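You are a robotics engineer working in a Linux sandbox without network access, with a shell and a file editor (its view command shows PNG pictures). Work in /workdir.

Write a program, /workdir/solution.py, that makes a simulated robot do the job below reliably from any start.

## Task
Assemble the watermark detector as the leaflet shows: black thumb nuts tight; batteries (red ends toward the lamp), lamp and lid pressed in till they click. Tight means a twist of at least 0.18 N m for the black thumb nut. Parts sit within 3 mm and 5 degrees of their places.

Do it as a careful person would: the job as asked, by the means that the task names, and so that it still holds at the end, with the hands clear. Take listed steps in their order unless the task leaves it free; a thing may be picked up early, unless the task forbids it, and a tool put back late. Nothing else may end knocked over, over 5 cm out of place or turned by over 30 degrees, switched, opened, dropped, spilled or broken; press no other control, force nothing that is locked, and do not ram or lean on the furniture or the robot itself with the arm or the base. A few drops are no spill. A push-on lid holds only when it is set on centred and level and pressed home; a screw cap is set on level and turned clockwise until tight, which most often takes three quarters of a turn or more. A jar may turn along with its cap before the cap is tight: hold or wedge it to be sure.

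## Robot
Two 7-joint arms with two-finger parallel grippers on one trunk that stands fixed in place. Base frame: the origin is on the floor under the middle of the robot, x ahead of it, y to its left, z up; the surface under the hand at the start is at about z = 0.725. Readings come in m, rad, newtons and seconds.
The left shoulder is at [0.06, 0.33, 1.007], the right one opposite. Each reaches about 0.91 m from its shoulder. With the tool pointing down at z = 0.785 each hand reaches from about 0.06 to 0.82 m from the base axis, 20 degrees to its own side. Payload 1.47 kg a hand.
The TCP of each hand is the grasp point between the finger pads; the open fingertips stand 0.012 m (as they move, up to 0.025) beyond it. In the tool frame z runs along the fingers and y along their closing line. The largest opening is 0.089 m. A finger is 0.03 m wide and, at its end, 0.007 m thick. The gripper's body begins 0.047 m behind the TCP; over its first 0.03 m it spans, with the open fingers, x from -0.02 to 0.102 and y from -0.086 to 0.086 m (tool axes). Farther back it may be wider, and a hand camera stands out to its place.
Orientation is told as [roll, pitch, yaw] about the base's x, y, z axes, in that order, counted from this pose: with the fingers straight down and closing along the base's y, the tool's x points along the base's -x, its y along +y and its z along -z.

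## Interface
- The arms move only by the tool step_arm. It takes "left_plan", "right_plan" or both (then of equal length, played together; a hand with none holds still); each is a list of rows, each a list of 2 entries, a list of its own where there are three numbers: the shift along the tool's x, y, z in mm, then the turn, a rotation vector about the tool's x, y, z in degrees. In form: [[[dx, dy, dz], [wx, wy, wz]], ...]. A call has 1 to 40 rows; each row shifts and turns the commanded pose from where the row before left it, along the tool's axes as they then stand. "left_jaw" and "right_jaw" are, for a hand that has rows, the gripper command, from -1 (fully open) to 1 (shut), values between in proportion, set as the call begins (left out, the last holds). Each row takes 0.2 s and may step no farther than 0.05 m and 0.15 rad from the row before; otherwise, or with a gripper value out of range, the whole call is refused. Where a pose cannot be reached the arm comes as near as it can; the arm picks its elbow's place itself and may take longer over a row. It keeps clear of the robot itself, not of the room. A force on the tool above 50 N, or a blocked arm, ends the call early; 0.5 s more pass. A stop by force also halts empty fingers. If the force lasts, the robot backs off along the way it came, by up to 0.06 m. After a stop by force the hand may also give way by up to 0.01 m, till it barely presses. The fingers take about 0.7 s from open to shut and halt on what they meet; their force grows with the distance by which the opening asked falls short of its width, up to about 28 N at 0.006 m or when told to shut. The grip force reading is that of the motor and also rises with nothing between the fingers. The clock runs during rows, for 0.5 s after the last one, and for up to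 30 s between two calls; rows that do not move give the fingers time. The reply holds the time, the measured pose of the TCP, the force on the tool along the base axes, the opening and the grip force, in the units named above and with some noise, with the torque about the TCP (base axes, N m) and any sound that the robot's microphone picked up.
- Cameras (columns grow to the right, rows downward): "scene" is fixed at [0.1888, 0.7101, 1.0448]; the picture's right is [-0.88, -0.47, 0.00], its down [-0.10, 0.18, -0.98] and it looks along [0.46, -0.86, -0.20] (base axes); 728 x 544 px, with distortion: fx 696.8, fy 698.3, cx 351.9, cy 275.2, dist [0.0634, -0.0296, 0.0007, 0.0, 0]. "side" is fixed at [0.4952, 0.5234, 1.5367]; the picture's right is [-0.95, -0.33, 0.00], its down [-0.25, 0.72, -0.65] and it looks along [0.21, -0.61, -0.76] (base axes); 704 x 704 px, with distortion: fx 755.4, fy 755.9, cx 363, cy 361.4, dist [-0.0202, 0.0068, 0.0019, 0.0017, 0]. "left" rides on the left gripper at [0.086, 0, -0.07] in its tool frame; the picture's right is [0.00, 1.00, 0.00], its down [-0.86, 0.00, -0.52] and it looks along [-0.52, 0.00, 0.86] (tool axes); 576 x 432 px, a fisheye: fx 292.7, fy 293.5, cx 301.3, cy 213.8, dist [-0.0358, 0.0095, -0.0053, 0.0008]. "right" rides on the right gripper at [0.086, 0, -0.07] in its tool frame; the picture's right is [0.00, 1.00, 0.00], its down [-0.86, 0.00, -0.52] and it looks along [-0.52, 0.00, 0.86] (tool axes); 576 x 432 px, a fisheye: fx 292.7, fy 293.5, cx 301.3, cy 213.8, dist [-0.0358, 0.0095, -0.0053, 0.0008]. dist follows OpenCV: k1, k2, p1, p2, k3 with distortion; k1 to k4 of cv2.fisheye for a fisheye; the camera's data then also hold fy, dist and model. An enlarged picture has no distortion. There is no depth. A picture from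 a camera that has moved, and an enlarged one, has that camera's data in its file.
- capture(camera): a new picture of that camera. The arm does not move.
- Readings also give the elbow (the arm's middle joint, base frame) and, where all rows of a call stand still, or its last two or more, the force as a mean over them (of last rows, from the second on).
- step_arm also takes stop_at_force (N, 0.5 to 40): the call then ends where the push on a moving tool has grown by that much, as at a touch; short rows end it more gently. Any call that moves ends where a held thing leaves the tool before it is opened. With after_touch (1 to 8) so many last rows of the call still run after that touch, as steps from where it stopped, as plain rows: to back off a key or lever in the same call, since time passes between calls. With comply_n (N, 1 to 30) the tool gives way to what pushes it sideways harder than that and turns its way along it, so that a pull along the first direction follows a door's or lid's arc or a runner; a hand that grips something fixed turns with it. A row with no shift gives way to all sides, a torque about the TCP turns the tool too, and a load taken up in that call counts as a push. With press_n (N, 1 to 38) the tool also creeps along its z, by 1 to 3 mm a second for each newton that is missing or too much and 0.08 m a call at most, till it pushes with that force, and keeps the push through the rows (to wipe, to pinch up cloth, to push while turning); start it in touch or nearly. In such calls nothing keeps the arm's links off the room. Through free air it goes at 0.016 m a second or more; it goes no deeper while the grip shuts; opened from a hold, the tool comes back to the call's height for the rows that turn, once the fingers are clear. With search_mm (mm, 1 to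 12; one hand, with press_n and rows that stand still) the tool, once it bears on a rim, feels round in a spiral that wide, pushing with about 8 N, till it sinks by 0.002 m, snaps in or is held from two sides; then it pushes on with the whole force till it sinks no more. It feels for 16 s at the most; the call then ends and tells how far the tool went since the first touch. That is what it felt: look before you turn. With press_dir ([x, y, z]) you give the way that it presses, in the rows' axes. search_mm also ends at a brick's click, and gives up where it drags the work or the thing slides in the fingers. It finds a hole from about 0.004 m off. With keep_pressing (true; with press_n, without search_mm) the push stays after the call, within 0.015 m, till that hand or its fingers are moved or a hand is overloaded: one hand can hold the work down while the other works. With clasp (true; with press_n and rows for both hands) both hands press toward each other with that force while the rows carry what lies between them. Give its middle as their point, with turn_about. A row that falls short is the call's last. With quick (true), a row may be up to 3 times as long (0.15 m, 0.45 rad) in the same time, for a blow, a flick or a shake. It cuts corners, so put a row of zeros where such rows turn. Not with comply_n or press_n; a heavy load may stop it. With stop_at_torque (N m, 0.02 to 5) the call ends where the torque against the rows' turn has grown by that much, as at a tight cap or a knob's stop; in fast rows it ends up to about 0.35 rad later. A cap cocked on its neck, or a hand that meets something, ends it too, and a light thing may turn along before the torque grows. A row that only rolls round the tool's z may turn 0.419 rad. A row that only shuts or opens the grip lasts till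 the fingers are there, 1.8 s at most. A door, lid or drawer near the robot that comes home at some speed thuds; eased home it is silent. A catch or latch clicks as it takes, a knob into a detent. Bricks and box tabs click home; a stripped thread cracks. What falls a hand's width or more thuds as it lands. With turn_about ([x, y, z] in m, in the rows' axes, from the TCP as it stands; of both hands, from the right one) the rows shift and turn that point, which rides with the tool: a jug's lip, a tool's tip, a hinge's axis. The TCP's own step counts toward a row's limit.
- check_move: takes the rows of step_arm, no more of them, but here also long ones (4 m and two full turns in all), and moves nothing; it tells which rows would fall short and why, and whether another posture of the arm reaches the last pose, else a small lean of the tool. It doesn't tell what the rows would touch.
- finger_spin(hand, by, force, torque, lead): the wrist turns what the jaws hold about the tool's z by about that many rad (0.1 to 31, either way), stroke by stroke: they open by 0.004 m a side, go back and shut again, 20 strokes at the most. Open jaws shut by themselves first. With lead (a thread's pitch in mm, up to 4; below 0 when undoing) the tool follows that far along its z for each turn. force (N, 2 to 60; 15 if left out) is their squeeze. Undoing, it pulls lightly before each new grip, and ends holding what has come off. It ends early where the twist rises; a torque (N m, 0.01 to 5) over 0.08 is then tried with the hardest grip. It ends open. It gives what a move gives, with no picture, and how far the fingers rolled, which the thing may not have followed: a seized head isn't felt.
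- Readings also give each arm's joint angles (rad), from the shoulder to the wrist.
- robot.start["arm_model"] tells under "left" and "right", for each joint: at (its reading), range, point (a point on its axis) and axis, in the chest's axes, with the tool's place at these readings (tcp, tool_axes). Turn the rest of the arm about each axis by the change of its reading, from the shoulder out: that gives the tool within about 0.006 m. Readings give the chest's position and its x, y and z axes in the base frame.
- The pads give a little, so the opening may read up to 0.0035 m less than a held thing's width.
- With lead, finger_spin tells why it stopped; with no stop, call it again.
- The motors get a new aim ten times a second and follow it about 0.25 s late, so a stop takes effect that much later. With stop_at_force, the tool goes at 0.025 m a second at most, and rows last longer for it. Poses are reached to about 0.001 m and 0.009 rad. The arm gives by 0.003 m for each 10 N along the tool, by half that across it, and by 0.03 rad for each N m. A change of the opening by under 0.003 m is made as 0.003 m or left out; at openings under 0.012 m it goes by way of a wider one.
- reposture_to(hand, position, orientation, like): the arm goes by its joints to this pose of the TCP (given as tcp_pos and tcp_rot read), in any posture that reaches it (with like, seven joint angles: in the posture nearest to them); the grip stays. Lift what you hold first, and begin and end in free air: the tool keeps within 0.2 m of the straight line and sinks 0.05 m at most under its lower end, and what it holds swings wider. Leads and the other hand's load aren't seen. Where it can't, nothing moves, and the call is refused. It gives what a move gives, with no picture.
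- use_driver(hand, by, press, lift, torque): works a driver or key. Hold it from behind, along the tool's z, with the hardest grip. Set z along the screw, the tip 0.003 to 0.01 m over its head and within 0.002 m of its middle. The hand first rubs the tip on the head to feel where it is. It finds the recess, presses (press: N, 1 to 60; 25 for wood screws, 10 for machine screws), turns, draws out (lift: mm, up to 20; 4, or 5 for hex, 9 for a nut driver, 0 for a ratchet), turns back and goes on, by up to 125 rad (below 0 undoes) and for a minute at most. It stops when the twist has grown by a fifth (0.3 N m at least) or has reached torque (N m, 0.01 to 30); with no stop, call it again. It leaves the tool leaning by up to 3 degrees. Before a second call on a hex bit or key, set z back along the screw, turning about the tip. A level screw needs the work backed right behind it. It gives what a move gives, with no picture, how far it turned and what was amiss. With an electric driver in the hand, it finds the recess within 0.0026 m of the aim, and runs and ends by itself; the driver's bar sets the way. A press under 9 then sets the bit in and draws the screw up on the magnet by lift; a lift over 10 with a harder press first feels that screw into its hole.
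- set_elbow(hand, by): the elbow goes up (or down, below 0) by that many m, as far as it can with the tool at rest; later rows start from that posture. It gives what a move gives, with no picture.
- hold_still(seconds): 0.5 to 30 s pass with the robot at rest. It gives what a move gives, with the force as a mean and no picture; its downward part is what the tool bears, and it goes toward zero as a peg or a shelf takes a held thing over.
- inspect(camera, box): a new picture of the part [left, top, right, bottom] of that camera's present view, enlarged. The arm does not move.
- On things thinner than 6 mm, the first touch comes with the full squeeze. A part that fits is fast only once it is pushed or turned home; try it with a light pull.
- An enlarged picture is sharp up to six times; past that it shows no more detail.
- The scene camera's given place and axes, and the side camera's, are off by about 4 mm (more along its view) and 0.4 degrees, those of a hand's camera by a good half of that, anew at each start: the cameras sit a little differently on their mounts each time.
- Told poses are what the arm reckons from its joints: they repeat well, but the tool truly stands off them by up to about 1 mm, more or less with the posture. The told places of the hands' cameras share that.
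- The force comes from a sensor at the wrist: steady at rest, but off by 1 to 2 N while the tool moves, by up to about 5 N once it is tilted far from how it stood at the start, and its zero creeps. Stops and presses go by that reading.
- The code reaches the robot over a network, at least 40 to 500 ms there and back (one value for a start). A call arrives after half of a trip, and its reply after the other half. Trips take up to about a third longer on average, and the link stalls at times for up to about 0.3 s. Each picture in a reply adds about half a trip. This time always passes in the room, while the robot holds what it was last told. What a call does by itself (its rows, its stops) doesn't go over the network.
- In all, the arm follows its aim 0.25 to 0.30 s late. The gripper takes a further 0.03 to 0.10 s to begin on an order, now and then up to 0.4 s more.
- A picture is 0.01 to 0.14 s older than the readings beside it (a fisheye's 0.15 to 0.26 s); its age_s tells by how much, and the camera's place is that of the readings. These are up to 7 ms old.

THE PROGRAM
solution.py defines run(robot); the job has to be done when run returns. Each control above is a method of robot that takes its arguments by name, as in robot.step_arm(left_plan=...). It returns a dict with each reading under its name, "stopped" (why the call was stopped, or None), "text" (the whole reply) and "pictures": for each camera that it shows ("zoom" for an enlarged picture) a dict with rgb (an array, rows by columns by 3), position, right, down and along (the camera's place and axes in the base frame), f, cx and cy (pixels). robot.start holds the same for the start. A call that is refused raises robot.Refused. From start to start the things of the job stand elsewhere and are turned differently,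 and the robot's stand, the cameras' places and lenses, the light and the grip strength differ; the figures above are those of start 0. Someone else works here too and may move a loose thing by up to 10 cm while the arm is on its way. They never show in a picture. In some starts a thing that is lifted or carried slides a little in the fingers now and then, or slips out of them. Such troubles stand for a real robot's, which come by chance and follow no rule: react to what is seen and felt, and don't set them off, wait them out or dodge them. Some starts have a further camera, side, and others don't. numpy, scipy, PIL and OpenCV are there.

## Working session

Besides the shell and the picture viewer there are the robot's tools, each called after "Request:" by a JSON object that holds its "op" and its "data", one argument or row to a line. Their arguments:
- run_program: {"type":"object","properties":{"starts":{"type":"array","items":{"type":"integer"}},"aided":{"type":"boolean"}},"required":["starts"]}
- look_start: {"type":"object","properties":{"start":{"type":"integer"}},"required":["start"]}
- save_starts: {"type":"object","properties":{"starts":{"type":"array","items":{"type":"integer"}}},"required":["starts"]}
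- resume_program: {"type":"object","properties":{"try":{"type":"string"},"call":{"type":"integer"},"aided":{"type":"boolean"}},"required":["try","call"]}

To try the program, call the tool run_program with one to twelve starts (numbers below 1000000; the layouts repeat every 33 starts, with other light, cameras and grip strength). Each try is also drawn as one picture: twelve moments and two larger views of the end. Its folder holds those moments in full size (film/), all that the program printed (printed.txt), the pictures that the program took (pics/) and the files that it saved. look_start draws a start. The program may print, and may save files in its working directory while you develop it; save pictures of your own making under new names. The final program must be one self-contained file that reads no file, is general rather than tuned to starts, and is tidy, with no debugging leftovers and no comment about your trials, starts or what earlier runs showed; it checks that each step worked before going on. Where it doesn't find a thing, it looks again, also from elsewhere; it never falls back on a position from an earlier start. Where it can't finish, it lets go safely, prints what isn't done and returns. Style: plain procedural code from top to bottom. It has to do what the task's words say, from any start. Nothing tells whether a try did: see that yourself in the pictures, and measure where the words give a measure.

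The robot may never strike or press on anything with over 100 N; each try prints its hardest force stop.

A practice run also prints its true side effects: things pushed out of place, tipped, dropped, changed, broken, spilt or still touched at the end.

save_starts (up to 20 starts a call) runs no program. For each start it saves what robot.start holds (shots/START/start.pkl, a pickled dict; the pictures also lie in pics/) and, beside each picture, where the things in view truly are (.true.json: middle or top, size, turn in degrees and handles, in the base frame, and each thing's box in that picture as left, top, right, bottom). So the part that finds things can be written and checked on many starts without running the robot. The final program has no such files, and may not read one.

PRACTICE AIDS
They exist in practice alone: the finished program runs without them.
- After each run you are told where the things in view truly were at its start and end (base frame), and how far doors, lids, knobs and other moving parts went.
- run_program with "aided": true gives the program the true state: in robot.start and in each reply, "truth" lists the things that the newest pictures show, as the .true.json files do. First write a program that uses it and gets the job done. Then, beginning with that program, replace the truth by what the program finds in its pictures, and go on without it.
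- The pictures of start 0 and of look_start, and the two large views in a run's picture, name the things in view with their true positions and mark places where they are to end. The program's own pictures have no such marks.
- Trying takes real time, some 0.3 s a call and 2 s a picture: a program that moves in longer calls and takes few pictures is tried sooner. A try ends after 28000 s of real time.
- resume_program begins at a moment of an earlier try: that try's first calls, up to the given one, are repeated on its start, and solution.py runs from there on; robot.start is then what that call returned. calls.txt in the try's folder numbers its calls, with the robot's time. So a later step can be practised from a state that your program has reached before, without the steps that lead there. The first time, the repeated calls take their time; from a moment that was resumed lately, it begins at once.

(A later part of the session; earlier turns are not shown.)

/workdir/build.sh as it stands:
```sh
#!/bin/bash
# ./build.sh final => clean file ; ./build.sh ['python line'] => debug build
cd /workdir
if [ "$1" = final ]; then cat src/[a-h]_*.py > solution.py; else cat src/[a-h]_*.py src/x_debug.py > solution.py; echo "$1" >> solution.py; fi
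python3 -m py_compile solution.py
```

```bash
cd /workdir && ./build.sh final && wc solution.py && awk 'length>120 {print FILENAME": "FNR": "length}' solution.py; grep -n -i 'trial\|debug\|open(\|truth\|pickle' solution.py; python3 -m pyflakes solution.py 2>&1 | head; sed -n 1,330p solution.py
```

```text
  2020  13726 100241 solution.py
python3.13: No module named pyflakes
"""Assembles the watermark detector in the order of its leaflet.

Everything is found with the two hand cameras, by fitting the outlines of simple solid models to the pictures.
Poses are 4 x 4 matrices in the robot's base frame, in metres; the models are written in millimetres.
"""
from collections import namedtuple
from itertools import product
from types import SimpleNamespace

import cv2
import numpy as np
from numpy.linalg import inv, norm
from scipy.ndimage import (binary_erosion, binary_opening, distance_transform_edt, gaussian_filter1d, grey_closing,
                           label, maximum_filter, minimum_filter1d)
from scipy.optimize import least_squares
from scipy.spatial.transform import Rotation

MM = 1e-3
DEG = np.pi / 180
TABLE = 0.725
UP = np.array([0.0, 0.0, 1.0])
HANDS = ("left", "right")


class Trouble(Exception):
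    """A step did not work out; the text says why."""


# ---------------------------------------------------------------- poses

def unit(v):
    return v / np.maximum(norm(v, axis=-1, keepdims=True), 1e-12)


def pose(position=(0, 0, 0), yaw=0.0, pitch=0.0, roll=0.0):
    T = np.eye(4)
    T[:3, :3] = Rotation.from_euler("xyz", [roll, pitch, yaw]).as_matrix()
    T[:3, 3] = position
    return T


def shifted(T, by):
    T = T.copy()
    T[:3, 3] += by
    return T


def twist(x):
    T = np.eye(4)
    T[:3, :3] = Rotation.from_rotvec(x[3:]).as_matrix()
    T[:3, 3] = x[:3]
    return T


def untwist(T):
    return np.r_[T[:3, 3], Rotation.from_matrix(T[:3, :3]).as_rotvec()]


def apply(T, points):
    return np.asarray(points) @ T[:3, :3].T + T[:3, 3]


def wrap(angle):
    return (angle + np.pi) % (2 * np.pi) - np.pi


def heading(T):
    return np.arctan2(T[1, 0], T[0, 0])


def at_height(T, z):
    return shifted(T, UP * (z - T[2, 3]))


def levelled(T):
    """The pose turned the least way that sets one of its axes upright."""
    k = np.abs(T[2, :3]).argmax()
    level = T.copy()
    level[:3, :3] = Rotation.align_vectors([UP], [T[:3, k] * np.sign(T[2, k])])[0].as_matrix() @ T[:3, :3]
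    return level


def dot(a, b):
    return (a * b).sum(-1, keepdims=True)


# ---------------------------------------------------------------- models

Solid = namedtuple("Solid", "centre half colour bevel axis")

# Colours as offsets from the table's green: log red/green, log blue/green, log brightness, and their leeway.
COLOURS = {
    "table": (0.0, 0.0, -0.1, 0.06, 0.6), "white": (0.21, 0.03, 0.45, 0.07, 0.4),
    "black": (0.15, 0.15, -0.9, 0.12, 0.45), "red": (1.0, 0.1, -0.7, 0.4, 0.6),
    "steel": (0.14, 0.13, 0.0, 0.15, 1.0), "grey": (0.14, 0.12, 0.2, 0.06, 0.45),
    "teal": (-0.2, 0.17, 0.15, 0.3, 0.5), "paper": (0.14, 0.1, 0.55, 0.15, 0.4),
    "clear": (0.025, 0.09, 0.12, 0.04, 0.3), "blue": (0.0, 0.43, -0.35, 0.12, 0.45),
    "navy": (-0.05, 0.5, -0.6, 0.16, 0.5), "nut": (0.15, 0.13, -0.6, 0.07, 0.4),
    "green": (-0.3, -0.3, -0.15, 0.17, 0.5), "orange": (0.72, -0.5, -0.1, 0.2, 0.5),
    "slate": (0.08, 0.19, -0.1, 0.06, 0.45), "wood": (0.5, -0.23, -0.25, 0.15, 0.5),
    "shadow": (0.15, 0.15, -1.5, 0.3, 0.9), "open": (0.0, 0.0, 0.0, 9.0, 9.0),
    "finger": (0.15, 0.15, -1.3, 0.15, 0.6), "amber": (0.76, -0.6, -0.2, 0.36, 0.7),
    "lens": (0.2, 0.0, 0.2, 0.12, 0.9), "ink": (0.15, 0.14, -0.5, 0.12, 0.7), "knurl": (0.12, 0.1, -0.9, 0.11, 0.7),
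    "emerald": (-0.4, -0.3, -0.05, 0.2, 0.5), "unmarked": (0.76, -0.6, -0.2, 0.36, 0.7),
}
COLOUR_INDEX = {name: i for i, name in enumerate(COLOURS)}
COLOUR_TABLE = np.array(list(COLOURS.values()), np.float32)
SHADE = np.array([-0.15, -0.08, -0.85])  # what an upright face, lit by the table alone, loses


def box(u, v, w, colour, bevel=0.5):
    span = np.array([sorted(u), sorted(v), sorted(w)], float) * MM
    return Solid(span.mean(1), (span[:, 1] - span[:, 0]) / 2, COLOUR_INDEX[colour], bevel * MM, None)


def rod(centre, axis, radius, length, colour, bevel=0.5):
    half = np.full(3, radius * MM)
    half[axis] = length * MM / 2
    return Solid(np.array(centre, float) * MM, half, COLOUR_INDEX[colour], bevel * MM, axis)


def skeleton(solids, spacing=2.0 * MM):
    """Points along the solids' edges: place, direction, the two faces' normals, rounding, side, owner."""
    rows, E = [], np.eye(3)
    for i, s in enumerate(solids):
        inner = s.half - s.bevel
        for a in range(3) if s.axis is None else [s.axis]:
            b, c = (a + 1) % 3, (a + 2) % 3
            n = int(max(2 * inner[a] / spacing, min(2.2 * inner[a] / MM, 3)))
            along = ((np.arange(n) + 0.5) / max(n, 1) * 2 - 1) * inner[a]
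            if s.axis is None:
                for sb, sc, t in product((-1, 1), (-1, 1), along):
                    place = s.centre + E[a] * t + E[b] * sb * inner[b] + E[c] * sc * inner[c]
                    rows.append(np.r_[place, E[a], E[b] * sb, E[c] * sc, s.bevel, 0, i])
                continue
            for side, t in product((-1, 1), along):
                rows.append(np.r_[s.centre + E[a] * t, E[a], E[b], E[c], s.half[b], side, i])
            count = max(14, int(2 * np.pi * inner[b] / spacing))
            for side, t in product((-1, 1), np.arange(count) * 2 * np.pi / count):
                out = E[b] * np.cos(t) + E[c] * np.sin(t)
                place = s.centre + E[a] * side * inner[a] + out * inner[b]
                rows.append(np.r_[place, np.cross(E[a], out), out, E[a] * side, s.bevel, 0, i])
    return np.array(rows)


def model(name, size, cues, solids, creases=False, period=180, marks=()):
    """cues: the colours that give it away from afar; period: the turn about z, in degrees, that leaves it the same;
    marks: patches that tell its sides apart, of which only the colour counts."""
    return SimpleNamespace(name=name, half=np.array(size) * MM / 2, cues=cues, solids=[*solids, *marks],
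                           edges=skeleton(solids), creases=creases, period=period * DEG)


PLATE = 22.0
TRAY, SOCKET, SLOT, POCKET = -61.5, -1.5, 23.5, 62.5
POST, POST_TOP = 37.0, 66.0
LENS = 4.0


def base_solids():
    """The base in its own frame: x runs from the battery tray to the posts, z starts at its foot."""
    def wall(middle, u, v, height):
        return box((middle + u[0], middle + u[1]), v, (PLATE, PLATE + height), "black")

    solids = [box((-102.5, 102.5), (-52, 52), (2.7, PLATE), "white", 2.2), wall(TRAY, (-26, 26), (-2, 2), 7),
              box((-47.5, -31.5), (-45, -35), (PLATE, PLATE + 3), "red", 0.7)]
    for s in (-1, 1):
        solids += [wall(TRAY, (25.5 * s, 28.5 * s), (-20, 20), 9), wall(TRAY, (-26, 26), (17 * s, 20 * s), 7),
                   wall(SOCKET, (11.4 * s, 14.4 * s), (-18.4, 18.4), 6),
                   wall(SOCKET, (-12, 12), (15.4 * s, 18.4 * s), 6),
                   wall(SLOT, (-5.4, 5.4), (24.4 * s, 27.4 * s), 16),
                   wall(POCKET, (-23.4, 23.4), (24.4 * s, 27.4 * s), 16),
                   rod((POCKET, POST * s, (PLATE + POST_TOP) / 2), 2, 3, POST_TOP - PLATE, "steel", 1)]
        for t in (-1, 1):
            solids += [wall(SLOT, (2.4 * t, 5.4 * t), (20 * s, 25 * s), 16),
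                       wall(POCKET, (20.4 * t, 23.4 * t), (18 * s, 25 * s), 16)]
    return solids


BASE = model("detector base", (205, 104, 44), ["white"], base_solids(), period=360)
STAMP = model("stamp plate", (40, 48, 8), ["grey", "paper"], [
    box((-20, 20), (-24, 24), (-4, 4), "grey"), box((-13, 13), (-15.5, 15.5), (4, 4.05), "paper", 0),
    box((-11.2, 11.2), (-13.4, 13.4), (4.05, 4.1), "teal", 0)], creases=True)
BLOCK = model("clear acrylic block", (40, 48, 20), ["clear"], [
    box((-20, 20), (-24, 24), (-10, 10), "clear", 0.4)], creases=True)
FRAME = model("blue clamp frame", (48, 94, 6), ["blue"], [
    box((-24, 24), (-47, 47), (-3, 3), "blue", 0.3), rod((0, 0, 3), 2, 18, 0.05, "open", 0),
    rod((0, -POST, 3), 2, 3.75, 0.05, "open", 0), rod((0, POST, 3), 2, 3.75, 0.05, "open", 0)])
NUT = model("black thumb nut", (26, 26, 13), ["nut"], [
    rod((0, 0, 2), 2, 13.3, 9, "knurl", 0.3), rod((0, 0, 6.5), 2, 3.3, 0.05, "shadow", 0),
    rod((0, 0, -4.5), 2, 7.5, 4, "knurl", 0.3), rod((0, 0, -6.5), 2, 3.3, 0.05, "shadow", 0)], period=0)
FILTER = model("green filter slide", (4, 48, 42), ["green", "wood"], [
    box((-2, 2), (-24, 24), (7.1, 21), "emerald"), box((-2, 2), (-24, 24), (-21, -14.8), "emerald"),
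    box((-2, 2), (-24, -18), (-16, 8), "emerald"), box((-2, 2), (18, 24), (-16, 8), "emerald"),
    box((-0.3, 0.3), (-19, 19), (-16, 8), "open", 0)], creases=True)
LAMP = model("orange lamp plug", (22, 30, 32), ["orange"], [
    box((-11, 11), (-15, 15), (-16, 16), "amber", 1.5), rod((11.25, 0, 2), 0, 8, 0.7, "lens", 0.3)], period=360,
    marks=[rod((12.1, 0, 2), 0, 7, 2.2, "lens"), rod((11 + LENS / 2, 0, 2), 0, 4.5, LENS, "lens"),
           box((-4, -1), (-4, 4), (16, 16.05), "ink", 0), box((-1, 2), (-2.3, 2.3), (16, 16.05), "ink", 0),
           box((-4, 2), (-3, 3), (-16.05, -16), "unmarked", 0), box((-4, 2), (-15.05, 15.05), (-3, 3), "unmarked", 0),
           box((-11.05, -11), (-3, 3), (-3, 3), "unmarked", 0)])
BATTERY = model("battery", (50, 14, 14), ["navy", "red"], [
    rod((-7, 0, 0), 0, 7, 36, "navy"), rod((17.4, 0, 0), 0, 7, 12.8, "red"),
    rod((24.4, 0, 0), 0, 2.5, 1.2, "steel", 0.3)], period=360)
LID = model("grey battery lid", (64, 47, 19), ["slate"], [
    box((-32, 32), (-23.5, 23.5), (-9, 9.6), "slate", 0.4),
    box((-29.4, 29.4), (-20.9, 20.9), (-9.05, -9), "open", 0)], creases=True)
STANDS = {
    FRAME.name: [box((-34, 34), (23 * s, 31 * s), (-15, -3), "wood") for s in (-1, 1)] + [
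        box((-5, 5), (-23, 23), (-15, -3), "wood")],
    FILTER.name: [box((2.5 * s, 20 * s), (-30, 30), (-31, -11), "wood") for s in (-1, 1)],
    BATTERY.name: [box((-18, 18), (-26, 26), (-11, -4), "wood")],
}


def lying(height, pitch=0, roll=0):
    return pose((0, 0, TABLE + height * MM), 0, pitch * DEG, roll * DEG)


# The ways in which each thing may lie, the usual one first.
RESTINGS = {
    BASE.name: [lying(0)], STAMP.name: [lying(4)], BLOCK.name: [lying(10)], FRAME.name: [lying(15), lying(3)],
    NUT.name: [lying(6.5)], FILTER.name: [lying(31), lying(21)], LAMP.name: [lying(16)],
    BATTERY.name: [lying(11), lying(7)], LID.name: [lying(9.5)],
}


def half_height(thing, T):
    return np.abs(T[2, :3]) @ thing.half


def on_table(thing, T):
    on_lens = thing is LAMP and T[2, 0] < -0.9
    return at_height(T, TABLE + half_height(thing, T) + on_lens * LENS * MM)


def flattened(thing, T):
    """The thing at T let down flat, to the height of its lowest point."""
    flat = levelled(T)
    return at_height(flat, max(T[2, 3] - half_height(thing, T), TABLE) + half_height(thing, flat))


def sides(thing, steady=True):
    """The thing on the table with each of its sides up. The lamp does not stand steady on its lens."""
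    turns = [pose(roll=k * np.pi / 2) for k in range(4)] + [pose(pitch=-np.pi / 2), pose(pitch=np.pi / 2)]
    return [on_table(thing, turn) for turn in turns[:5 if steady and thing is LAMP else 6]]


def symmetries(thing):
    """The turns that leave the thing as it was."""
    if thing is NUT:
        return [pose(yaw=a) for a in np.arange(0, 360, 30) * DEG]
    if thing is BATTERY:
        return [pose(roll=a) for a in np.arange(0, 360, 15) * DEG]
    return [pose(yaw=yaw, roll=roll) for yaw in ([0] if thing is LAMP else [0, np.pi])
            for roll in ([0, np.pi] if thing in (BLOCK, FRAME) else [0])]


def look_alikes(thing):
    """No turn at all, then the turns that leave the thing's outline much as it was, though not the thing."""
    kept = [np.eye(4)]
    for turn in (twist(np.r_[0, 0, 0, by]) for by in Rotation.create_group("O").as_rotvec()):
        alike = np.abs(np.log(np.abs(turn[:3, :3]) @ thing.half / thing.half)).max() < 0.2
        if alike and not any(np.allclose(turn @ same, other) for same in symmetries(thing) for other in kept):
            kept.append(turn)
    return kept


def distinct(thing, poses):
    """Those of the poses that have, as far as can be told, a different side of the thing up."""
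    turns, kept = np.array(symmetries(thing))[:, :3, :3], []
    for T in poses:
        if all((turns @ T[2, :3] @ other[2, :3]).max() < np.cos(16 * DEG) for other in kept):
            kept.append(T)
    return kept


def buried(points, bodies, depth=1.2 * MM):
    """Which of the points lie so deep inside the bodies."""
    inside = np.zeros(points.shape[:-1], bool)
    for solids, T in bodies:
        local = apply(inv(T), points)
        for s in solids:
            inside |= (np.abs(local - s.centre) < s.half - depth).all(-1)
    return inside


def reach_of_tips(gap):
    """How far the fingertips stand beyond the TCP at this opening."""
    return np.sqrt(0.055 ** 2 - (gap / 2 - 0.009) ** 2) - 0.030


def gripper(gap):
    """The hand's solids in the tool frame."""
    tip, pad = reach_of_tips(gap) / MM, gap / 2 / MM
    solids = [box((-27, 27), (-52, 52), (-150, -47), "finger"), box((-56, -27), (-20, 20), (-120, -80), "finger")]
    for s in (-1, 1):
        solids += [box((-15.5, 15.5), (pad * s, (pad + 7) * s), (tip - 38, tip), "finger"),
                   box((-9, 9), ((pad + 7) * s, (pad + 13.5) * s), (tip - 38, tip - 7), "finger"),
                   box((-15, 15), ((pad + 3) * s, (pad + 19) * s), (tip - 68, tip - 38), "finger"),
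                   box((-7, 7), ((pad + 19) * s, (pad + 48) * s), (tip - 90, tip - 52), "finger")]
    return solids


# ---------------------------------------------------------------- seeing

def camera_of(picture):
    T = pose(picture["position"])
    T[:3, :3] = Rotation.from_matrix(np.stack([picture[k] for k in ("right", "down", "along")], 1)).as_matrix()
    return T


def make_view(picture, tool, gap, mount, usual_tint=None):
    """A picture with its corrected camera pose, its colours counted from the table's, and the fingers in it."""
    told = camera_of(picture)
    rgb = picture["rgb"].astype(np.float32)
    level = np.log(cv2.GaussianBlur(rgb, (0, 0), 0.9) + 8)
    tint = np.stack([level[..., 0] - level[..., 1], level[..., 2] - level[..., 1], level[..., 1]], -1)
    few = tint[::4, ::4].reshape(-1, 3)
    table = np.array([-0.15, -0.14, 4.8], np.float32) if usual_tint is None else usual_tint.copy()
    for leeway in (0.16, 0.08, 0.05) if usual_tint is None else (0.06,):
        green = few[(norm(few[:, :2] - table[:2], axis=1) < leeway) & (few[:, 2] > 3.6)]
        if len(green) > 0.08 * len(few):
            table = np.median(green, 0)
    return SimpleNamespace(lens=picture, told=told, camera=told @ mount, rgb=rgb, tint=tint - table, table=table,
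                           tool=tool, hand=(gripper(gap), tool))


def pixels(view, points):
    lens = view.lens
    p = apply(inv(view.camera), points)
```

```bash
cd /workdir && sed -n 330,860p solution.py
```

```text
    p = apply(inv(view.camera), points)
    x, y, z = p[..., 0], p[..., 1], p[..., 2]
    if lens.get("model") == "fisheye":
        r = np.maximum(np.hypot(x, y), 1e-9)
        t, k = np.minimum(np.arctan2(r, z), 1.5), lens["dist"]
        scale = np.where(t < 1.0, t * (1 + k[0] * t ** 2 + k[1] * t ** 4 + k[2] * t ** 6 + k[3] * t ** 8), 9) / r
    else:
        scale = 1 / np.maximum(z, 1e-3)
    return np.stack([lens["f"] * x * scale + lens["cx"], lens.get("fy", lens["f"]) * y * scale + lens["cy"]], -1)


def in_picture(view, uv, margin=4):
    height, width = view.rgb.shape[:2]
    return (uv.min(-1) > margin) & (uv[..., 0] < width - margin) & (uv[..., 1] < height - margin)


def sample(image, uv):
    flat = uv.astype(np.float32).reshape(len(uv), -1, 2)
    values = cv2.remap(image, flat[..., 0], flat[..., 1], cv2.INTER_LINEAR, borderMode=cv2.BORDER_REPLICATE)
    return values.reshape(uv.shape[:-1] + image.shape[2:])


def likeness(tint, colour):
    c = COLOUR_TABLE[colour]
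    hue = ((tint[..., 0] - c[..., 0]) ** 2 + (tint[..., 1] - c[..., 1]) ** 2) / c[..., 3] ** 2
    return np.exp(-0.5 * (hue + ((tint[..., 2] - c[..., 2]) / c[..., 4]) ** 2))


def cast(bodies, eye, targets):
    """What the rays from eye to the targets meet first: distance, running number of the solid, and colour."""
    rays = unit(targets - eye)
    depth, owner = np.full(len(rays), np.inf), np.full(len(rays), -1)
    colours = []
    for solids, T in bodies:
        start, d = apply(inv(T), eye), rays @ T[:3, :3]
        d[np.abs(d) < 1e-9] = 1e-9
        for s in solids:
            o = start - s.centre
            t1, t2 = (-s.half - o) / d, (s.half - o) / d
            near, far = np.minimum(t1, t2).max(1), np.maximum(t1, t2).min(1)
            if s.axis is not None:
                k = [(s.axis + 1) % 3, (s.axis + 2) % 3]
                a, b = (d[:, k] ** 2).sum(1), d[:, k] @ o[k]
                square = b * b - a * (o[k] @ o[k] - s.half[k[0]] ** 2)
                root = np.sqrt(np.maximum(square, 0))
                near = np.maximum(near, (-b - root) / a)
                far = np.where(square > 0, np.minimum(far, (-b + root) / a), -1)
            hit = (near < far) & (near > 0) & (near < depth)
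            depth[hit], owner[hit] = near[hit], len(colours)
            colours.append(s.colour)
    return depth, owner, np.array(colours + [COLOUR_INDEX["table"]])[owner]


def outline(thing, T, view, others, most=10000):
    """The thing's edge points that this view should show, with the colours on either side of them."""
    K = thing.edges[::1 + len(thing.edges) // most]
    eye = view.camera[:3, 3]
    place, bevel, side, own = apply(T, K[:, :3]), K[:, 12:13], K[:, 13], K[:, 14]
    along, first, second = (K[:, i:i + 3] @ T[:3, :3].T for i in (3, 6, 9))
    to_eye = unit(eye - place)
    a, b = (first * to_eye).sum(1), (second * to_eye).sum(1)
    out = unit(np.cross(along, to_eye))
    out *= np.where(side != 0, side, np.sign((out * (first + second)).sum(1)))[:, None]
    rim = (a * b < 0) | (side != 0)
    crease = (a > 0.2) & (b > 0.2) & thing.creases & (own == 0)
    place = place + bevel * np.where(rim[:, None], out, (first + second) / np.sqrt(2))
    step = 0.4 * MM + 0.42 * bevel * (side == 0)[:, None]
    keep = (rim | crease) & (np.abs((along * to_eye).sum(1)) < 0.93) & in_picture(view, pixels(view, place), 8)
    place, along, out, own, step, crease = (x[keep] for x in (place, along, out, own, step, crease))
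    n = len(place)
    depth, owner, colour = cast([(thing.solids, T)] + others, eye, np.r_[place - 0.3 * MM * out, place + step * out])
    open_side = depth[n:] > norm(place - eye, axis=1) - 6 * MM
    keep = (owner[:n] == own) & open_side & ((colour[:n] != colour[n:]) | crease)
    keep &= colour[n:] != COLOUR_INDEX["finger"]
    return SimpleNamespace(place=place[keep], along=along[keep], out=out[keep], inner=colour[:n][keep],
                           outer=colour[n:][keep], count=int(keep.sum()))


def find_edges(view, seen, reach):
    """Looks across each expected edge for the real one: pixel, direction in px^-1 m, offset, whether it was found."""
    uv = pixels(view, seen.place)
    along = pixels(view, seen.place + seen.along * MM) - uv
    across = unit(along)[:, ::-1] * [-1, 1]
    scale = ((pixels(view, seen.place + seen.out * MM) - uv) * across).sum(1) / MM
    across, scale = across * np.sign(scale)[:, None], np.maximum(np.abs(scale), 100)
    pixel = 1 / np.median(scale)
    blur, reach = max(0.16 * MM, 0.8 * pixel), max(reach, 2 * pixel)
    step = blur / 1.6
    count = int(reach / step) + 5
    offsets = np.arange(-count, count + 1) * step
    spread = np.linspace(-1, 1, 5) * max(1, 1.5 * pixel / MM)
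    grid = (uv[:, None, None] + (across * scale[:, None])[:, None, None] * offsets[None, :, None, None]
            + along[:, None, None] * spread[None, None, :, None])
    profile = sample(view.rgb, grid).mean(2)
    slope = gaussian_filter1d(profile, 1.6, axis=1, order=1) * 5 / (profile.mean(1, keepdims=True) + 12)
    change = np.stack([2 * (slope[..., 0] - slope[..., 1]), 2 * (slope[..., 2] - slope[..., 1]), slope.mean(-1)], -1)
    inner, outer = COLOUR_TABLE[seen.inner], COLOUR_TABLE[seen.outer]
    expected = (outer[:, :3] - inner[:, :3]) * [2, 2, 1]
    sure = (norm(expected, axis=1) > 0.6) & (np.maximum(inner[:, 4], outer[:, 4]) < 1)
    strength = norm(change, axis=2)
    strength[sure[:, None] & ((change * expected[:, None]).sum(2) < 0)] = 0
    merit = np.sqrt(strength) * np.exp(-0.5 * (offsets / reach) ** 2)
    merit[(strength < np.roll(strength, 1, 1)) | (strength < np.roll(strength, -1, 1))] = 0
    merit[:, :4] = merit[:, -4:] = 0
    rows, k = np.arange(len(uv)), np.clip(merit.argmax(1), 1, 2 * count - 1)
    before, peak, after = strength[rows, k - 1], strength[rows, k], strength[rows, k + 1]
    offset = offsets[k] + step * np.clip(0.5 * (before - after) / np.minimum(before - 2 * peak + after, -1e-6), -1, 1)
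    found = (merit[rows, k] > 0) & (peak > np.clip(0.15 * norm(expected, axis=1), 0.06, 0.2))
    return uv + across * (scale * offset)[:, None], across / scale[:, None], offset, found, pixel


def fit(thing, guess, views, others, leeway, reaches=(3, 1.6, 0.9, 0.6), axes=np.eye(3)):
    """Draws the model onto the pictures' edges. leeway is how far it may go from the guess, along and about
    the axes, in mm and degrees. Gives the pose and the share of its edges that the pictures bear out."""
    stiffness = np.diag(1 / (np.array(leeway) * np.repeat([MM, DEG], 3)) ** 2)
    frame = np.eye(4)
    frame[:3, :3], frame[:3, 3] = axes, guess[:3, 3]
    local = inv(frame) @ guess
    x, share = np.zeros(6), 0.0
    for reach in reaches:
        T, columns = frame @ twist(x) @ local, []
        for view in views:
            seen = outline(thing, T, view, others + [view.hand])
            if seen.count < 10:
                return guess, 0.0
            target, across, _, found, pixel = find_edges(view, seen, reach * MM)
            points = apply(inv(T), seen.place)
            columns.append([found, np.full(seen.count, pixel)] + [
                ((pixels(view, apply(frame @ twist(x + dx) @ local, points)) - target) * across).sum(1)
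                for dx in np.r_[np.zeros((1, 6)), np.eye(6) * 1e-4]])
        found, pixel, miss, *moved = np.concatenate(columns, 1)
        slope, dx = (np.array(moved) - miss).T / 1e-4, np.zeros(6)
        for width in (1, 0.5, 0.3, 0.2, 0.2):
            scatter = np.maximum(width * reach * MM, 0.4 * pixel)
            weight = found / (1 + ((miss + slope @ dx) / scatter) ** 2) ** 2 / np.maximum(0.3 * MM, 0.7 * pixel) ** 2
            dx = -np.linalg.solve(slope.T @ (slope * weight[:, None]) + stiffness,
                                  slope.T @ (weight * miss) + stiffness @ x)
        x = x + dx
        share = np.mean(found * (np.abs(miss + slope @ dx) < np.maximum(0.35 * MM, 0.8 * pixel)))
    return frame @ twist(x) @ local, share


def colour_match(thing, T, view, others):
    """How well the picture's colours agree with the thing standing there, from 0 to 1. Its sides may be in shade."""
    eye, radius = view.camera[:3, 3], norm(thing.half)
    grid = np.stack(np.meshgrid(*[np.linspace(-radius, radius, 44)] * 2), -1).reshape(-1, 2)
    points = T[:3, 3] + grid @ view.camera[:3, :2].T
    depth, owner, colour = cast([(thing.solids, T)] + others + [view.hand], eye, points)
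    uv = pixels(view, points)
    mine = (owner >= 0) & (owner < len(thing.solids)) & in_picture(view, uv) & (colour != COLOUR_INDEX["open"])
    if mine.sum() < 8:
        return 0.0
    height = np.minimum(depth, 1) * unit(points - eye)[:, 2]
    steep = np.hypot(*np.gradient(height.reshape(44, 44), radius / 22)).ravel() > 0.4
    shades = np.multiply.outer(np.outer([0, 0.5, 1], steep[mine]), SHADE)
    match = np.minimum(3 * likeness(sample(view.tint, uv[mine]) - shades, colour[mine]).max(0), 1)
    if thing is BLOCK:
        match[cast(others, eye, points[mine])[1] >= 0] = 1
    kinds, counts = np.unique(colour[mine], return_counts=True)
    by_colour = np.average([match[colour[mine] == kind].mean() for kind in kinds], weights=np.minimum(counts, 8))
    return np.mean(match) * by_colour ** 0.5


def plane(z, low, high, step):
    x, y = np.meshgrid(np.arange(low[0], high[0], step), np.arange(low[1], high[1], step), indexing="ij")
    return np.stack([x, y, np.full_like(x, z)], -1)


def top_view(view, points):
    """The picture laid onto a level plane of points: colours, and where it shows that plane at all."""
    uv, coarse = pixels(view, points), points[::3, ::3]
    hidden = cast([view.hand], view.camera[:3, 3], coarse.reshape(-1, 3))[1].reshape(coarse.shape[:2]) >= 0
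    hidden = np.kron(maximum_filter(hidden, 3), np.ones((3, 3), bool))[:uv.shape[0], :uv.shape[1]]
    return sample(view.tint, uv), in_picture(view, uv) & ~hidden


def resemblance(thing, view, points, known):
    """How much each point of the plane looks like the thing, and how much like the table or a known body."""
    tint, shown = top_view(view, points)
    table = likeness(tint, COLOUR_INDEX["table"]) * shown
    tint = tint - cv2.blur(tint * table[..., None], (51, 51)) / (cv2.blur(table, (51, 51))[..., None] + 0.02)
    like = np.max([likeness(tint, COLOUR_INDEX[colour]) for colour in thing.cues], 0) * shown
    _, owner, colour = (x.reshape(shown.shape) for x in cast(known, view.camera[:3, 3], points.reshape(-1, 3)))
    usual = likeness(tint, colour) * (owner >= 0) * shown
    return np.maximum(like - usual, 0), np.maximum(table, usual)


def blobs(thing, view, low, high, known):
    """The likeliest places for the thing: patches of its size and colour with nothing strange round them."""
    step = 2.5 * MM
    maps = resemblance(thing, view, plane(TABLE + 15 * MM, low, high, step), known)
    size = int(1.7 * np.sqrt(np.sort(thing.half)[1:].prod()) / step) | 1
    span = int(2 * thing.half.max() / step) | 1
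    inner, outer = (span + 4, span + 4), (span + 20, span + 20)
    ring = [(cv2.boxFilter(x, -1, outer, normalize=False) - cv2.boxFilter(x, -1, inner, normalize=False))
            / (np.prod(outer) - np.prod(inner)) for x in maps]
    score = (cv2.blur(maps[0], (size, size)) - ring[0]) * (0.15 + ring[1]) ** 2
    peaks = np.argwhere((score == maximum_filter(score, size + 2)) & (score > max(0.02, 0.2 * score.max())))
    return np.array(low) + peaks[np.argsort(-score[tuple(peaks.T)])] * step


def meeting_point(thing, views, xy, known):
    """Where the thing's colours, as seen from several sides, meet in space."""
    step, best = 2 * MM, (-1, None)
    for z in TABLE + np.arange(4, 75, 4) * MM:
        points = plane(z, xy - 0.05, xy + 0.05, step)
        common = np.min([resemblance(thing, view, points, known)[0] for view in views], 0)
        heap = cv2.GaussianBlur(common, (0, 0), 0.5 * norm(thing.half) / step, borderType=cv2.BORDER_CONSTANT)
        best = max(best, (heap.max(), points.reshape(-1, 3)[heap.argmax()]), key=lambda f: f[0])
    return best[1]


def scan(thing, resting, xy, view, radius):
    """Tries the resting pose at all headings and places round xy; gives the best few with their scores."""
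    size = norm(thing.half)
    step = max(MM, size / 55)
    z = resting[2, 3] + 0.5 * half_height(thing, resting)
    slack, margin = int(radius / step), int(1.5 * size / step) + 4
    low = np.array(xy) - (slack + margin) * step
    tint, shown = top_view(view, plane(z, low, low + (2 * (slack + margin) + 0.5) * step, step))
    smooth = cv2.GaussianBlur(tint * np.float32([2, 2, 0.8]), (0, 0), 0.9)
    gx, gy = np.gradient(smooth, axis=0), np.gradient(smooth, axis=1)
    edges = np.array([norm(gx * np.cos(a) + gy * np.sin(a), axis=2) for a in np.arange(8) * np.pi / 8])
    edges = np.maximum(edges - 0.7 * np.roll(edges, 4, 0), 0)
    faint = 0.01 + 0.05 * norm(COLOUR_TABLE[thing.solids[0].colour, :3] * [2, 2, 0.8])
    edges = (edges / (edges + faint) * shown).astype(np.float32)
    likes = {s.colour: np.float32(0.5) * likeness(tint, s.colour) * shown for s in thing.solids}
    eye, width = view.camera[:3, 3], 2 * slack + 1
    period = max(thing.period, DEG) if abs(resting[2, 2]) > 0.99 else 2 * np.pi
    tries = []
    for yaw in np.arange(0, period - 1e-6, min(2.5 * step / size, 7.5 * DEG)):
        T = pose((xy[0], xy[1], 0), yaw) @ resting
        seen = outline(thing, T, view, [], most=700)
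        if seen.count < 8:
            continue
        edge, beside, inside = ((eye + (p - eye) * ((z - eye[2]) / (p[:, 2:] - eye[2])))[:, :2] for p in (
            seen.place, seen.place + seen.along * MM, seen.place - seen.out * 1.5 * MM))
        ways = np.round(np.arctan2(*(beside - edge).T[::-1]) / (np.pi / 8) + 4).astype(int) % 8
        edge, inside = (np.clip(np.round((p - low) / step).astype(int) - slack, 0, 2 * margin) for p in (edge, inside))
        score = np.zeros((width, width), np.float32)
        for way, (i, j), (k, m), colour in zip(ways, edge, inside, seen.inner):
            score += edges[way, i:i + width, j:j + width]
            score += likes[colour][k:k + width, m:m + width]
        best = np.unravel_index(score.argmax(), score.shape)
        tries.append((score.max() / seen.count, yaw, shifted(T, np.r_[(np.array(best) - slack) * step, 0])))
    chosen = []
    for score, yaw, T in sorted(tries, key=lambda t: -t[0]):
        apart = all(abs((yaw - other + period / 2) % period - period / 2) > 0.5 for _, other, _ in chosen)
        if apart and len(chosen) < 2 and score > 0.85 * max(t[0] for t in tries):
            chosen.append((score, yaw, T))
    return [(T, score) for score, _, T in chosen]


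def judge(thing, guess, views, leeway, others, axes=np.eye(3)):
    """Fits the thing; gives its pose and a score from 0 to 1 for its edges and colours."""
    T, share = fit(thing, guess, views, others, leeway, axes=axes)
    scores = []
    for view in views:
        whole = outline(thing, T, view, others + [view.hand]).count / (1 + outline(
            thing, T, SimpleNamespace(**{**vars(view), "camera": facing(view.camera, T[:3, 3])}), others).count)
        scores.append(share * colour_match(thing, T, view, others) * min(1.0, 0.3 + whole))
    return T, np.mean(scores)


def best_of(fits):
    return max(fits, key=lambda f: f[1], default=(None, 0.0))


def facing(camera, point):
    """The camera turned on the spot so as to look at the point."""
    T = camera.copy()
    T[:3, :3] = Rotation.align_vectors([point - camera[:3, 3]], [camera[:3, 2]])[0].as_matrix() @ camera[:3, :3]
    return T


# ---------------------------------------------------------------- moving

world = SimpleNamespace()
FINGERS_DOWN = np.diag([-1.0, 1.0, -1.0, 1.0])
SHOULDER = {"left": np.array([0.06, 0.33, 1.007]), "right": np.array([0.06, -0.33, 1.007])}
UPPER_ARM, FOREARM, WRIST_OFFSET, WRIST_TO_TCP = 0.2977, 0.3512, 0.076, 0.247
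WIDE_OPEN = 0.089
TRAVEL = TABLE + 0.15
STILL = [[0.0, 0.0, 0.0], [0.0, 0.0, 0.0]]
MAP_LOW, MAP_HIGH, MAP_STEP = np.array([0.25, -0.8]), np.array([1.1, 0.65]), 5 * MM
LEAFLET_TOP, LEAFLET_LEAN = TABLE + 0.28, 0.36
# Outer points of the hand with its fingers shut; the first three of each side go along as they open.
HULL = np.array([(x, y * s, z) for s in (-1, 1) for x, y, z in (
    (-15, 11, 22), (15, 11, 22), (0, 46, -50), (0, 0, 25), (-27, 52, -47), (27, 52, -47), (112, 22, -62),
    (112, 22, -104), (70, 22, -62), (-56, 20, -80), (-48, 52, -140), (48, 52, -140))]) * MM
SPREAD = np.array([(0, s * (k < 3) / 2, 0) for s in (-1, 1) for k in range(12)])


def tool(hand):
    roll, pitch, yaw = world.reading[hand + "_tcp_rot"]
    return pose(world.reading[hand + "_tcp_pos"], yaw, pitch, roll) @ FINGERS_DOWN


def opening(hand):
    return world.reading[hand + "_finger_gap"]


def last_joint(hand):
    """The wrist's roll, counted the way that tightens a nut."""
    return world.reading[hand + "_joint angles"][6] * (1 if hand == "right" else -1)


def wrist(hand, position, z):
    """With the elbow up: the arm's stretch as a share of its length, the tool's x where the last joint is in the
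    middle of its range, and how well that is defined. In line with the forearm, the wrist stays the right way up."""
    flange = position - WRIST_TO_TCP * z - SHOULDER[hand]
    forearm = unit(flange)
    for _ in range(3):
        ahead = forearm - dot(forearm, z) * z + 8 * np.maximum(dot(forearm, z) - 0.88, 0) * (UP - dot(UP, z) * z)
        line = flange - WRIST_OFFSET * unit(ahead)
        length = norm(line, axis=-1, keepdims=True)
        bend = 0.22 + np.arccos(np.clip((length ** 2 + FOREARM ** 2 - UPPER_ARM ** 2) / (2 * length * FOREARM), -1, 1))
        forearm = unit(line) * np.cos(bend) - unit(UP - dot(UP, unit(line)) * unit(line)) * np.sin(bend)
    return length[..., 0] / (UPPER_ARM + FOREARM), unit(ahead), norm(ahead, axis=-1)


def roll_of(hand, T):
    ahead = wrist(hand, T[..., :3, 3], T[..., :3, 2])[1]
    return np.arctan2(-dot(ahead, T[..., :3, 1]), dot(ahead, T[..., :3, 0]))[..., 0]


def rolled(hand, position, z, roll):
    """The tool pose at this place, pointing along z, with the last joint rolled so far."""
    ahead = wrist(hand, np.array(position), z)[1]
    x = ahead * np.cos(roll) + np.cross(z, ahead) * np.sin(roll)
    T = np.eye(4)
    T[:3] = np.stack([x, np.cross(z, x), z, position], 1)
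    return T


def leaflet_room(tools, gaps=WIDE_OPEN):
    """How far the hand stays in front of the leaflets at these tool poses and openings."""
    points = (HULL + np.multiply.outer(gaps, SPREAD)) @ tools[..., :3, :3].swapaxes(-1, -2) + tools[..., None, :3, 3]
    column = np.clip(((points[..., 1] - MAP_LOW[1]) / MAP_STEP).astype(int), 0, len(world.leaflets) - 1)
    room = world.leaflets[column] + LEAFLET_LEAN * (points[..., 2] - TABLE) - points[..., 0]
    return np.maximum(room, points[..., 2] - LEAFLET_TOP).min(-1)


def crowding(room, fair, least=None):
    """What it costs to have so little room: steeply more below a fair amount, and infinite below the least."""
    cost = np.exp(-np.maximum(room - fair, 0) / (1.5 * fair)) + 8 * np.maximum(1 - room / fair, 0)
    return np.where(room > (least or fair), cost, np.inf)


def strain(hand, T):
    """What it costs the arm to hold these tool poses: 0 at ease, infinite out of reach."""
    stretch, ahead, defined = wrist(hand, T[..., :3, 3], T[..., :3, 2])
    roll = np.arccos(np.clip(dot(ahead, T[..., :3, 0])[..., 0], -1, 1))
    out = T[..., :3, 3] - WRIST_TO_TCP * T[..., :3, 2] - SHOULDER[hand]
    across = np.arctan2(-out[..., 1] * np.sign(SHOULDER[hand][1]), out[..., 0])
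    cost = np.maximum(stretch - 0.93, 0) * 25 + np.maximum(roll - 2.4, 0) * 3 + np.maximum(across - 0.6, 0) * 3
    return np.where((stretch < 0.985) & (roll < 2.85) & (defined > 0.3) & (across < 0.9), cost, np.inf)


def straight(start, end, step, turn=0.1):
    """Poses at even steps from start to end."""
    by = untwist(inv(start) @ end)
    count = int(max(norm(by[:3]) / step, norm(by[3:]) / turn)) + 1
    return [start @ twist(by * (i + 1) / count) for i in range(count)]


def swing(hand, start, end, step):
    """Poses from start to end that turn the way round which the last joint allows."""
    first, last = last_joint(hand) + wrap(roll_of(hand, start) - last_joint(hand)), roll_of(hand, end)
    tilt = norm(end[:3, 2] - start[:3, 2])
    count = int(max(norm(end[:3, 3] - start[:3, 3]) / step, abs(last - first) / 0.12, tilt / 0.08)) + 1
    path = []
    for share in np.arange(1, count + 1) / count:
        between = start + (end - start) * share
        T = rolled(hand, between[:3, 3], unit(between[:3, 2]), first + (last - first) * share)
        path += straight(path[-1] if path else start, T, 0.048, 0.145)
    return path


def play(hand, path, gap=None, settle=0, **options):
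    """Runs the hand along the poses; gap is the opening asked of the fingers. Tells whether it was stopped."""
    poses = [world.aim[hand]] + list(path)
    steps = [untwist(inv(a) @ b) for a, b in zip(poses, poses[1:])]
    rows = [[(s[:3] / MM).tolist(), (s[3:] / DEG).tolist()] for s in steps] + [STILL] * settle
    if gap is not None:
        options[hand + "_jaw"] = float(np.clip(1 - 2 * gap / WIDE_OPEN, -1, 1))
    for first in range(0, len(rows), 40):
        world.reading = world.robot.step_arm(**{hand + "_plan": rows[first:first + 40]}, **options)
        world.heard += [line for line in world.reading["text"].splitlines() if line.startswith("heard")]
        if world.reading["stopped"]:
            world.aim[hand] = tool(hand)
            return True
    world.aim[hand] = poses[-1]
    return False


def move(hand, target, step=0.03, **options):
    return play(hand, straight(world.aim[hand], target, step), **options)


def glide(hand, path, gap=None):
    """Runs through free air, where nothing should stop the hand, and comes to rest."""
    if play(hand, path, gap, settle=2):
        raise Trouble(f"the {hand} hand was stopped on its way ({world.reading['stopped']})")
    if norm(world.aim[hand][:3, 3] - tool(hand)[:3, 3]) > 2 * MM:
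        world.aim[hand] = tool(hand)


def rise(hand, height, gap=None):
    glide(hand, straight(world.aim[hand], shifted(world.aim[hand], UP * height), 0.012), gap)


def route(hand, target):
    """Up, across and down to the target; drawn back toward the robot where a leaflet is in the way."""
    start, step = world.aim[hand], 0.025 if world.held else 0.04
    near = untwist(inv(start) @ target)
    if norm(near[:2]) < 0.015 and norm(near[3:]) < 0.2:
        return straight(start, target, step / 2)
    first, last = (at_height(T, max(T[2, 3], TRAVEL)) for T in (start, target))
    for back in (0, 0.06, 0.12, 0.2):
        a, b = (shifted(T, (-np.clip(T[0, 3] - 0.5, 0, back), 0, 0)) for T in (first, last))
        across = swing(hand, a, b, step)
        if leaflet_room(np.array(across)).min() > 15 * MM:
            break
    if back:
        across = straight(first, a, step) + across + straight(b, last, step)
    return straight(start, first, step) + across + straight(last, target, step / 2)


def wound_up(hand):
    """The shoulder's first and third joints may turn against each other till one is at its end."""
    return np.abs(world.reading[hand + "_joint angles"])[[0, 2]].max() > 2.6


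def unwind(hand):
    place = SHOULDER[hand] * [1, 0.85, 1] + [0.46, 0, 0]
    glide(hand, route(hand, rolled(hand, place, -UP, np.clip(last_joint(hand), -2, 2))))
    for ahead in (0.05, 0.1, 0.0):
        try:
            world.reading = world.robot.set_elbow(hand=hand, by=0.2)
            like = np.array(world.reading[hand + "_joint angles"]) * [0, 0, 0, 1, 0, 1, 1]
            world.reading = world.robot.reposture_to(hand=hand, position=(place + [ahead, 0, 0]).tolist(),
                                                     orientation=world.reading[hand + "_tcp_rot"], like=like.tolist())
            break
        except world.robot.Refused as refusal:
            print(f"The {hand} arm did not change its posture: {refusal}")
    world.aim[hand] = tool(hand)


def travel(hand, target, gap=None):
    for last in (False, False, True):
        glide(hand, route(hand, target), gap)
        off = untwist(inv(tool(hand)) @ target)
        if wound_up(hand) and not last:
            unwind(hand)
        elif norm(off[:3]) < 4 * MM and norm(off[3:]) < 3 * DEG:
            return
        world.aim[hand] = tool(hand)
    raise Trouble(f"the {hand} hand did not get where it was sent")


def park(hand):
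    place = np.array([0.36, 0.44 * np.sign(SHOULDER[hand][1]), TABLE + 0.27])
    if norm(world.aim[hand][:3, 3] - place) > 0.02:
        glide(hand, route(hand, rolled(hand, place, -UP, np.clip(last_joint(hand), -2, 2))))


def use(hand):
    park("right" if hand == "left" else "left")
    world.active = hand


def home_in(hand, target, within=0.3 * MM, tries=6):
    """The joints stick and slip by about a millimetre: nudges the aim till the measured pose is on target."""
    for _ in range(tries):
        now = tool(hand)
        shift = target[:3, 3] - now[:3, 3]
        turn = Rotation.from_matrix(target[:3, :3] @ now[:3, :3].T).as_rotvec()
        if norm(shift[:2]) < within and abs(shift[2]) < 0.7 * MM and norm(turn) < 0.4 * DEG:
            return
        aim = shifted(world.aim[hand], shift * (1.0 if norm(shift) > 1.5 * MM else 0.7))
        aim[:3, :3] = Rotation.from_rotvec(0.8 * turn).as_matrix() @ aim[:3, :3]
        if move(hand, aim, 0.005, settle=1, stop_at_force=12):
            return


def lower(hand, by, force=5, step=0.002):
    """Goes straight down till it meets something; tells whether it did."""
    return move(hand, shifted(world.aim[hand], -UP * by), step, stop_at_force=force, settle=1)


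def look(hand, point=None, radius=None):
    """A view from the hand's camera: all of it, or enlarged round the point."""
    if point is None:
        picture = world.robot.capture(camera=hand)["pictures"][hand]
    else:
        camera = tool(hand) @ world.camera_in_tool[hand] @ world.mount[hand]
        lens = world.lens[hand]
        height, width = lens["rgb"].shape[:2]
        middle = pixels(SimpleNamespace(lens=lens, camera=camera), point)
        half = int(np.clip(lens["f"] * np.arctan2(radius, norm(point - camera[:3, 3])), 48, 170))
        u, v = (int(np.clip(m, half, size - half)) for m, size in zip(middle, (width, height)))
        picture = world.robot.inspect(camera=hand, box=[u - half, v - half, u + half, v + half])["pictures"]["zoom"]
    return make_view(picture, tool(hand), opening(hand), world.mount[hand], world.tint[hand])


def viewpoint(hand, point, distance, roll, tilt):
    """The tool pose, tilted away from the shoulder, from which the camera looks straight at the point."""
    z = unit((point - SHOULDER[hand]) * [1, 1, 0]) * np.sin(tilt) - UP * np.cos(tilt)
    T = rolled(hand, point - 0.1 * z, z, roll)
    return shifted(T, point - apply(T @ world.camera_in_tool[hand], UP * distance))


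def viewpoints(hand, point, distance):
    """The poses from which the hand can look at the point, in the order of their roll."""
    for tilt in np.array([0, 12, 24]) * DEG:
        poses = np.array([viewpoint(hand, point, distance, roll, tilt) for roll in np.arange(-2.6, 2.61, 0.2)])
        poses = poses[(strain(hand, poses) < 1.2) & (leaflet_room(poses) > 0.02) & (poses[:, 2, 3] > TABLE + 0.11)]
        if len(poses) > 14:
            break
    return poses


# ---------------------------------------------------------------- planning

# seat: the part's middle in the base's frame; rim: how far above its seat it may first touch something;
# rest: how far above its seat it stays until it is pressed or screwed home. All in millimetres.
Step = namedtuple("Step", "thing seat rim rest clicks")
STEPS = [
    Step(STAMP, (POCKET, 0, PLATE + 4), 16, 0, False),
    Step(BLOCK, (POCKET, 0, PLATE + 18), 8, 0, False),
```

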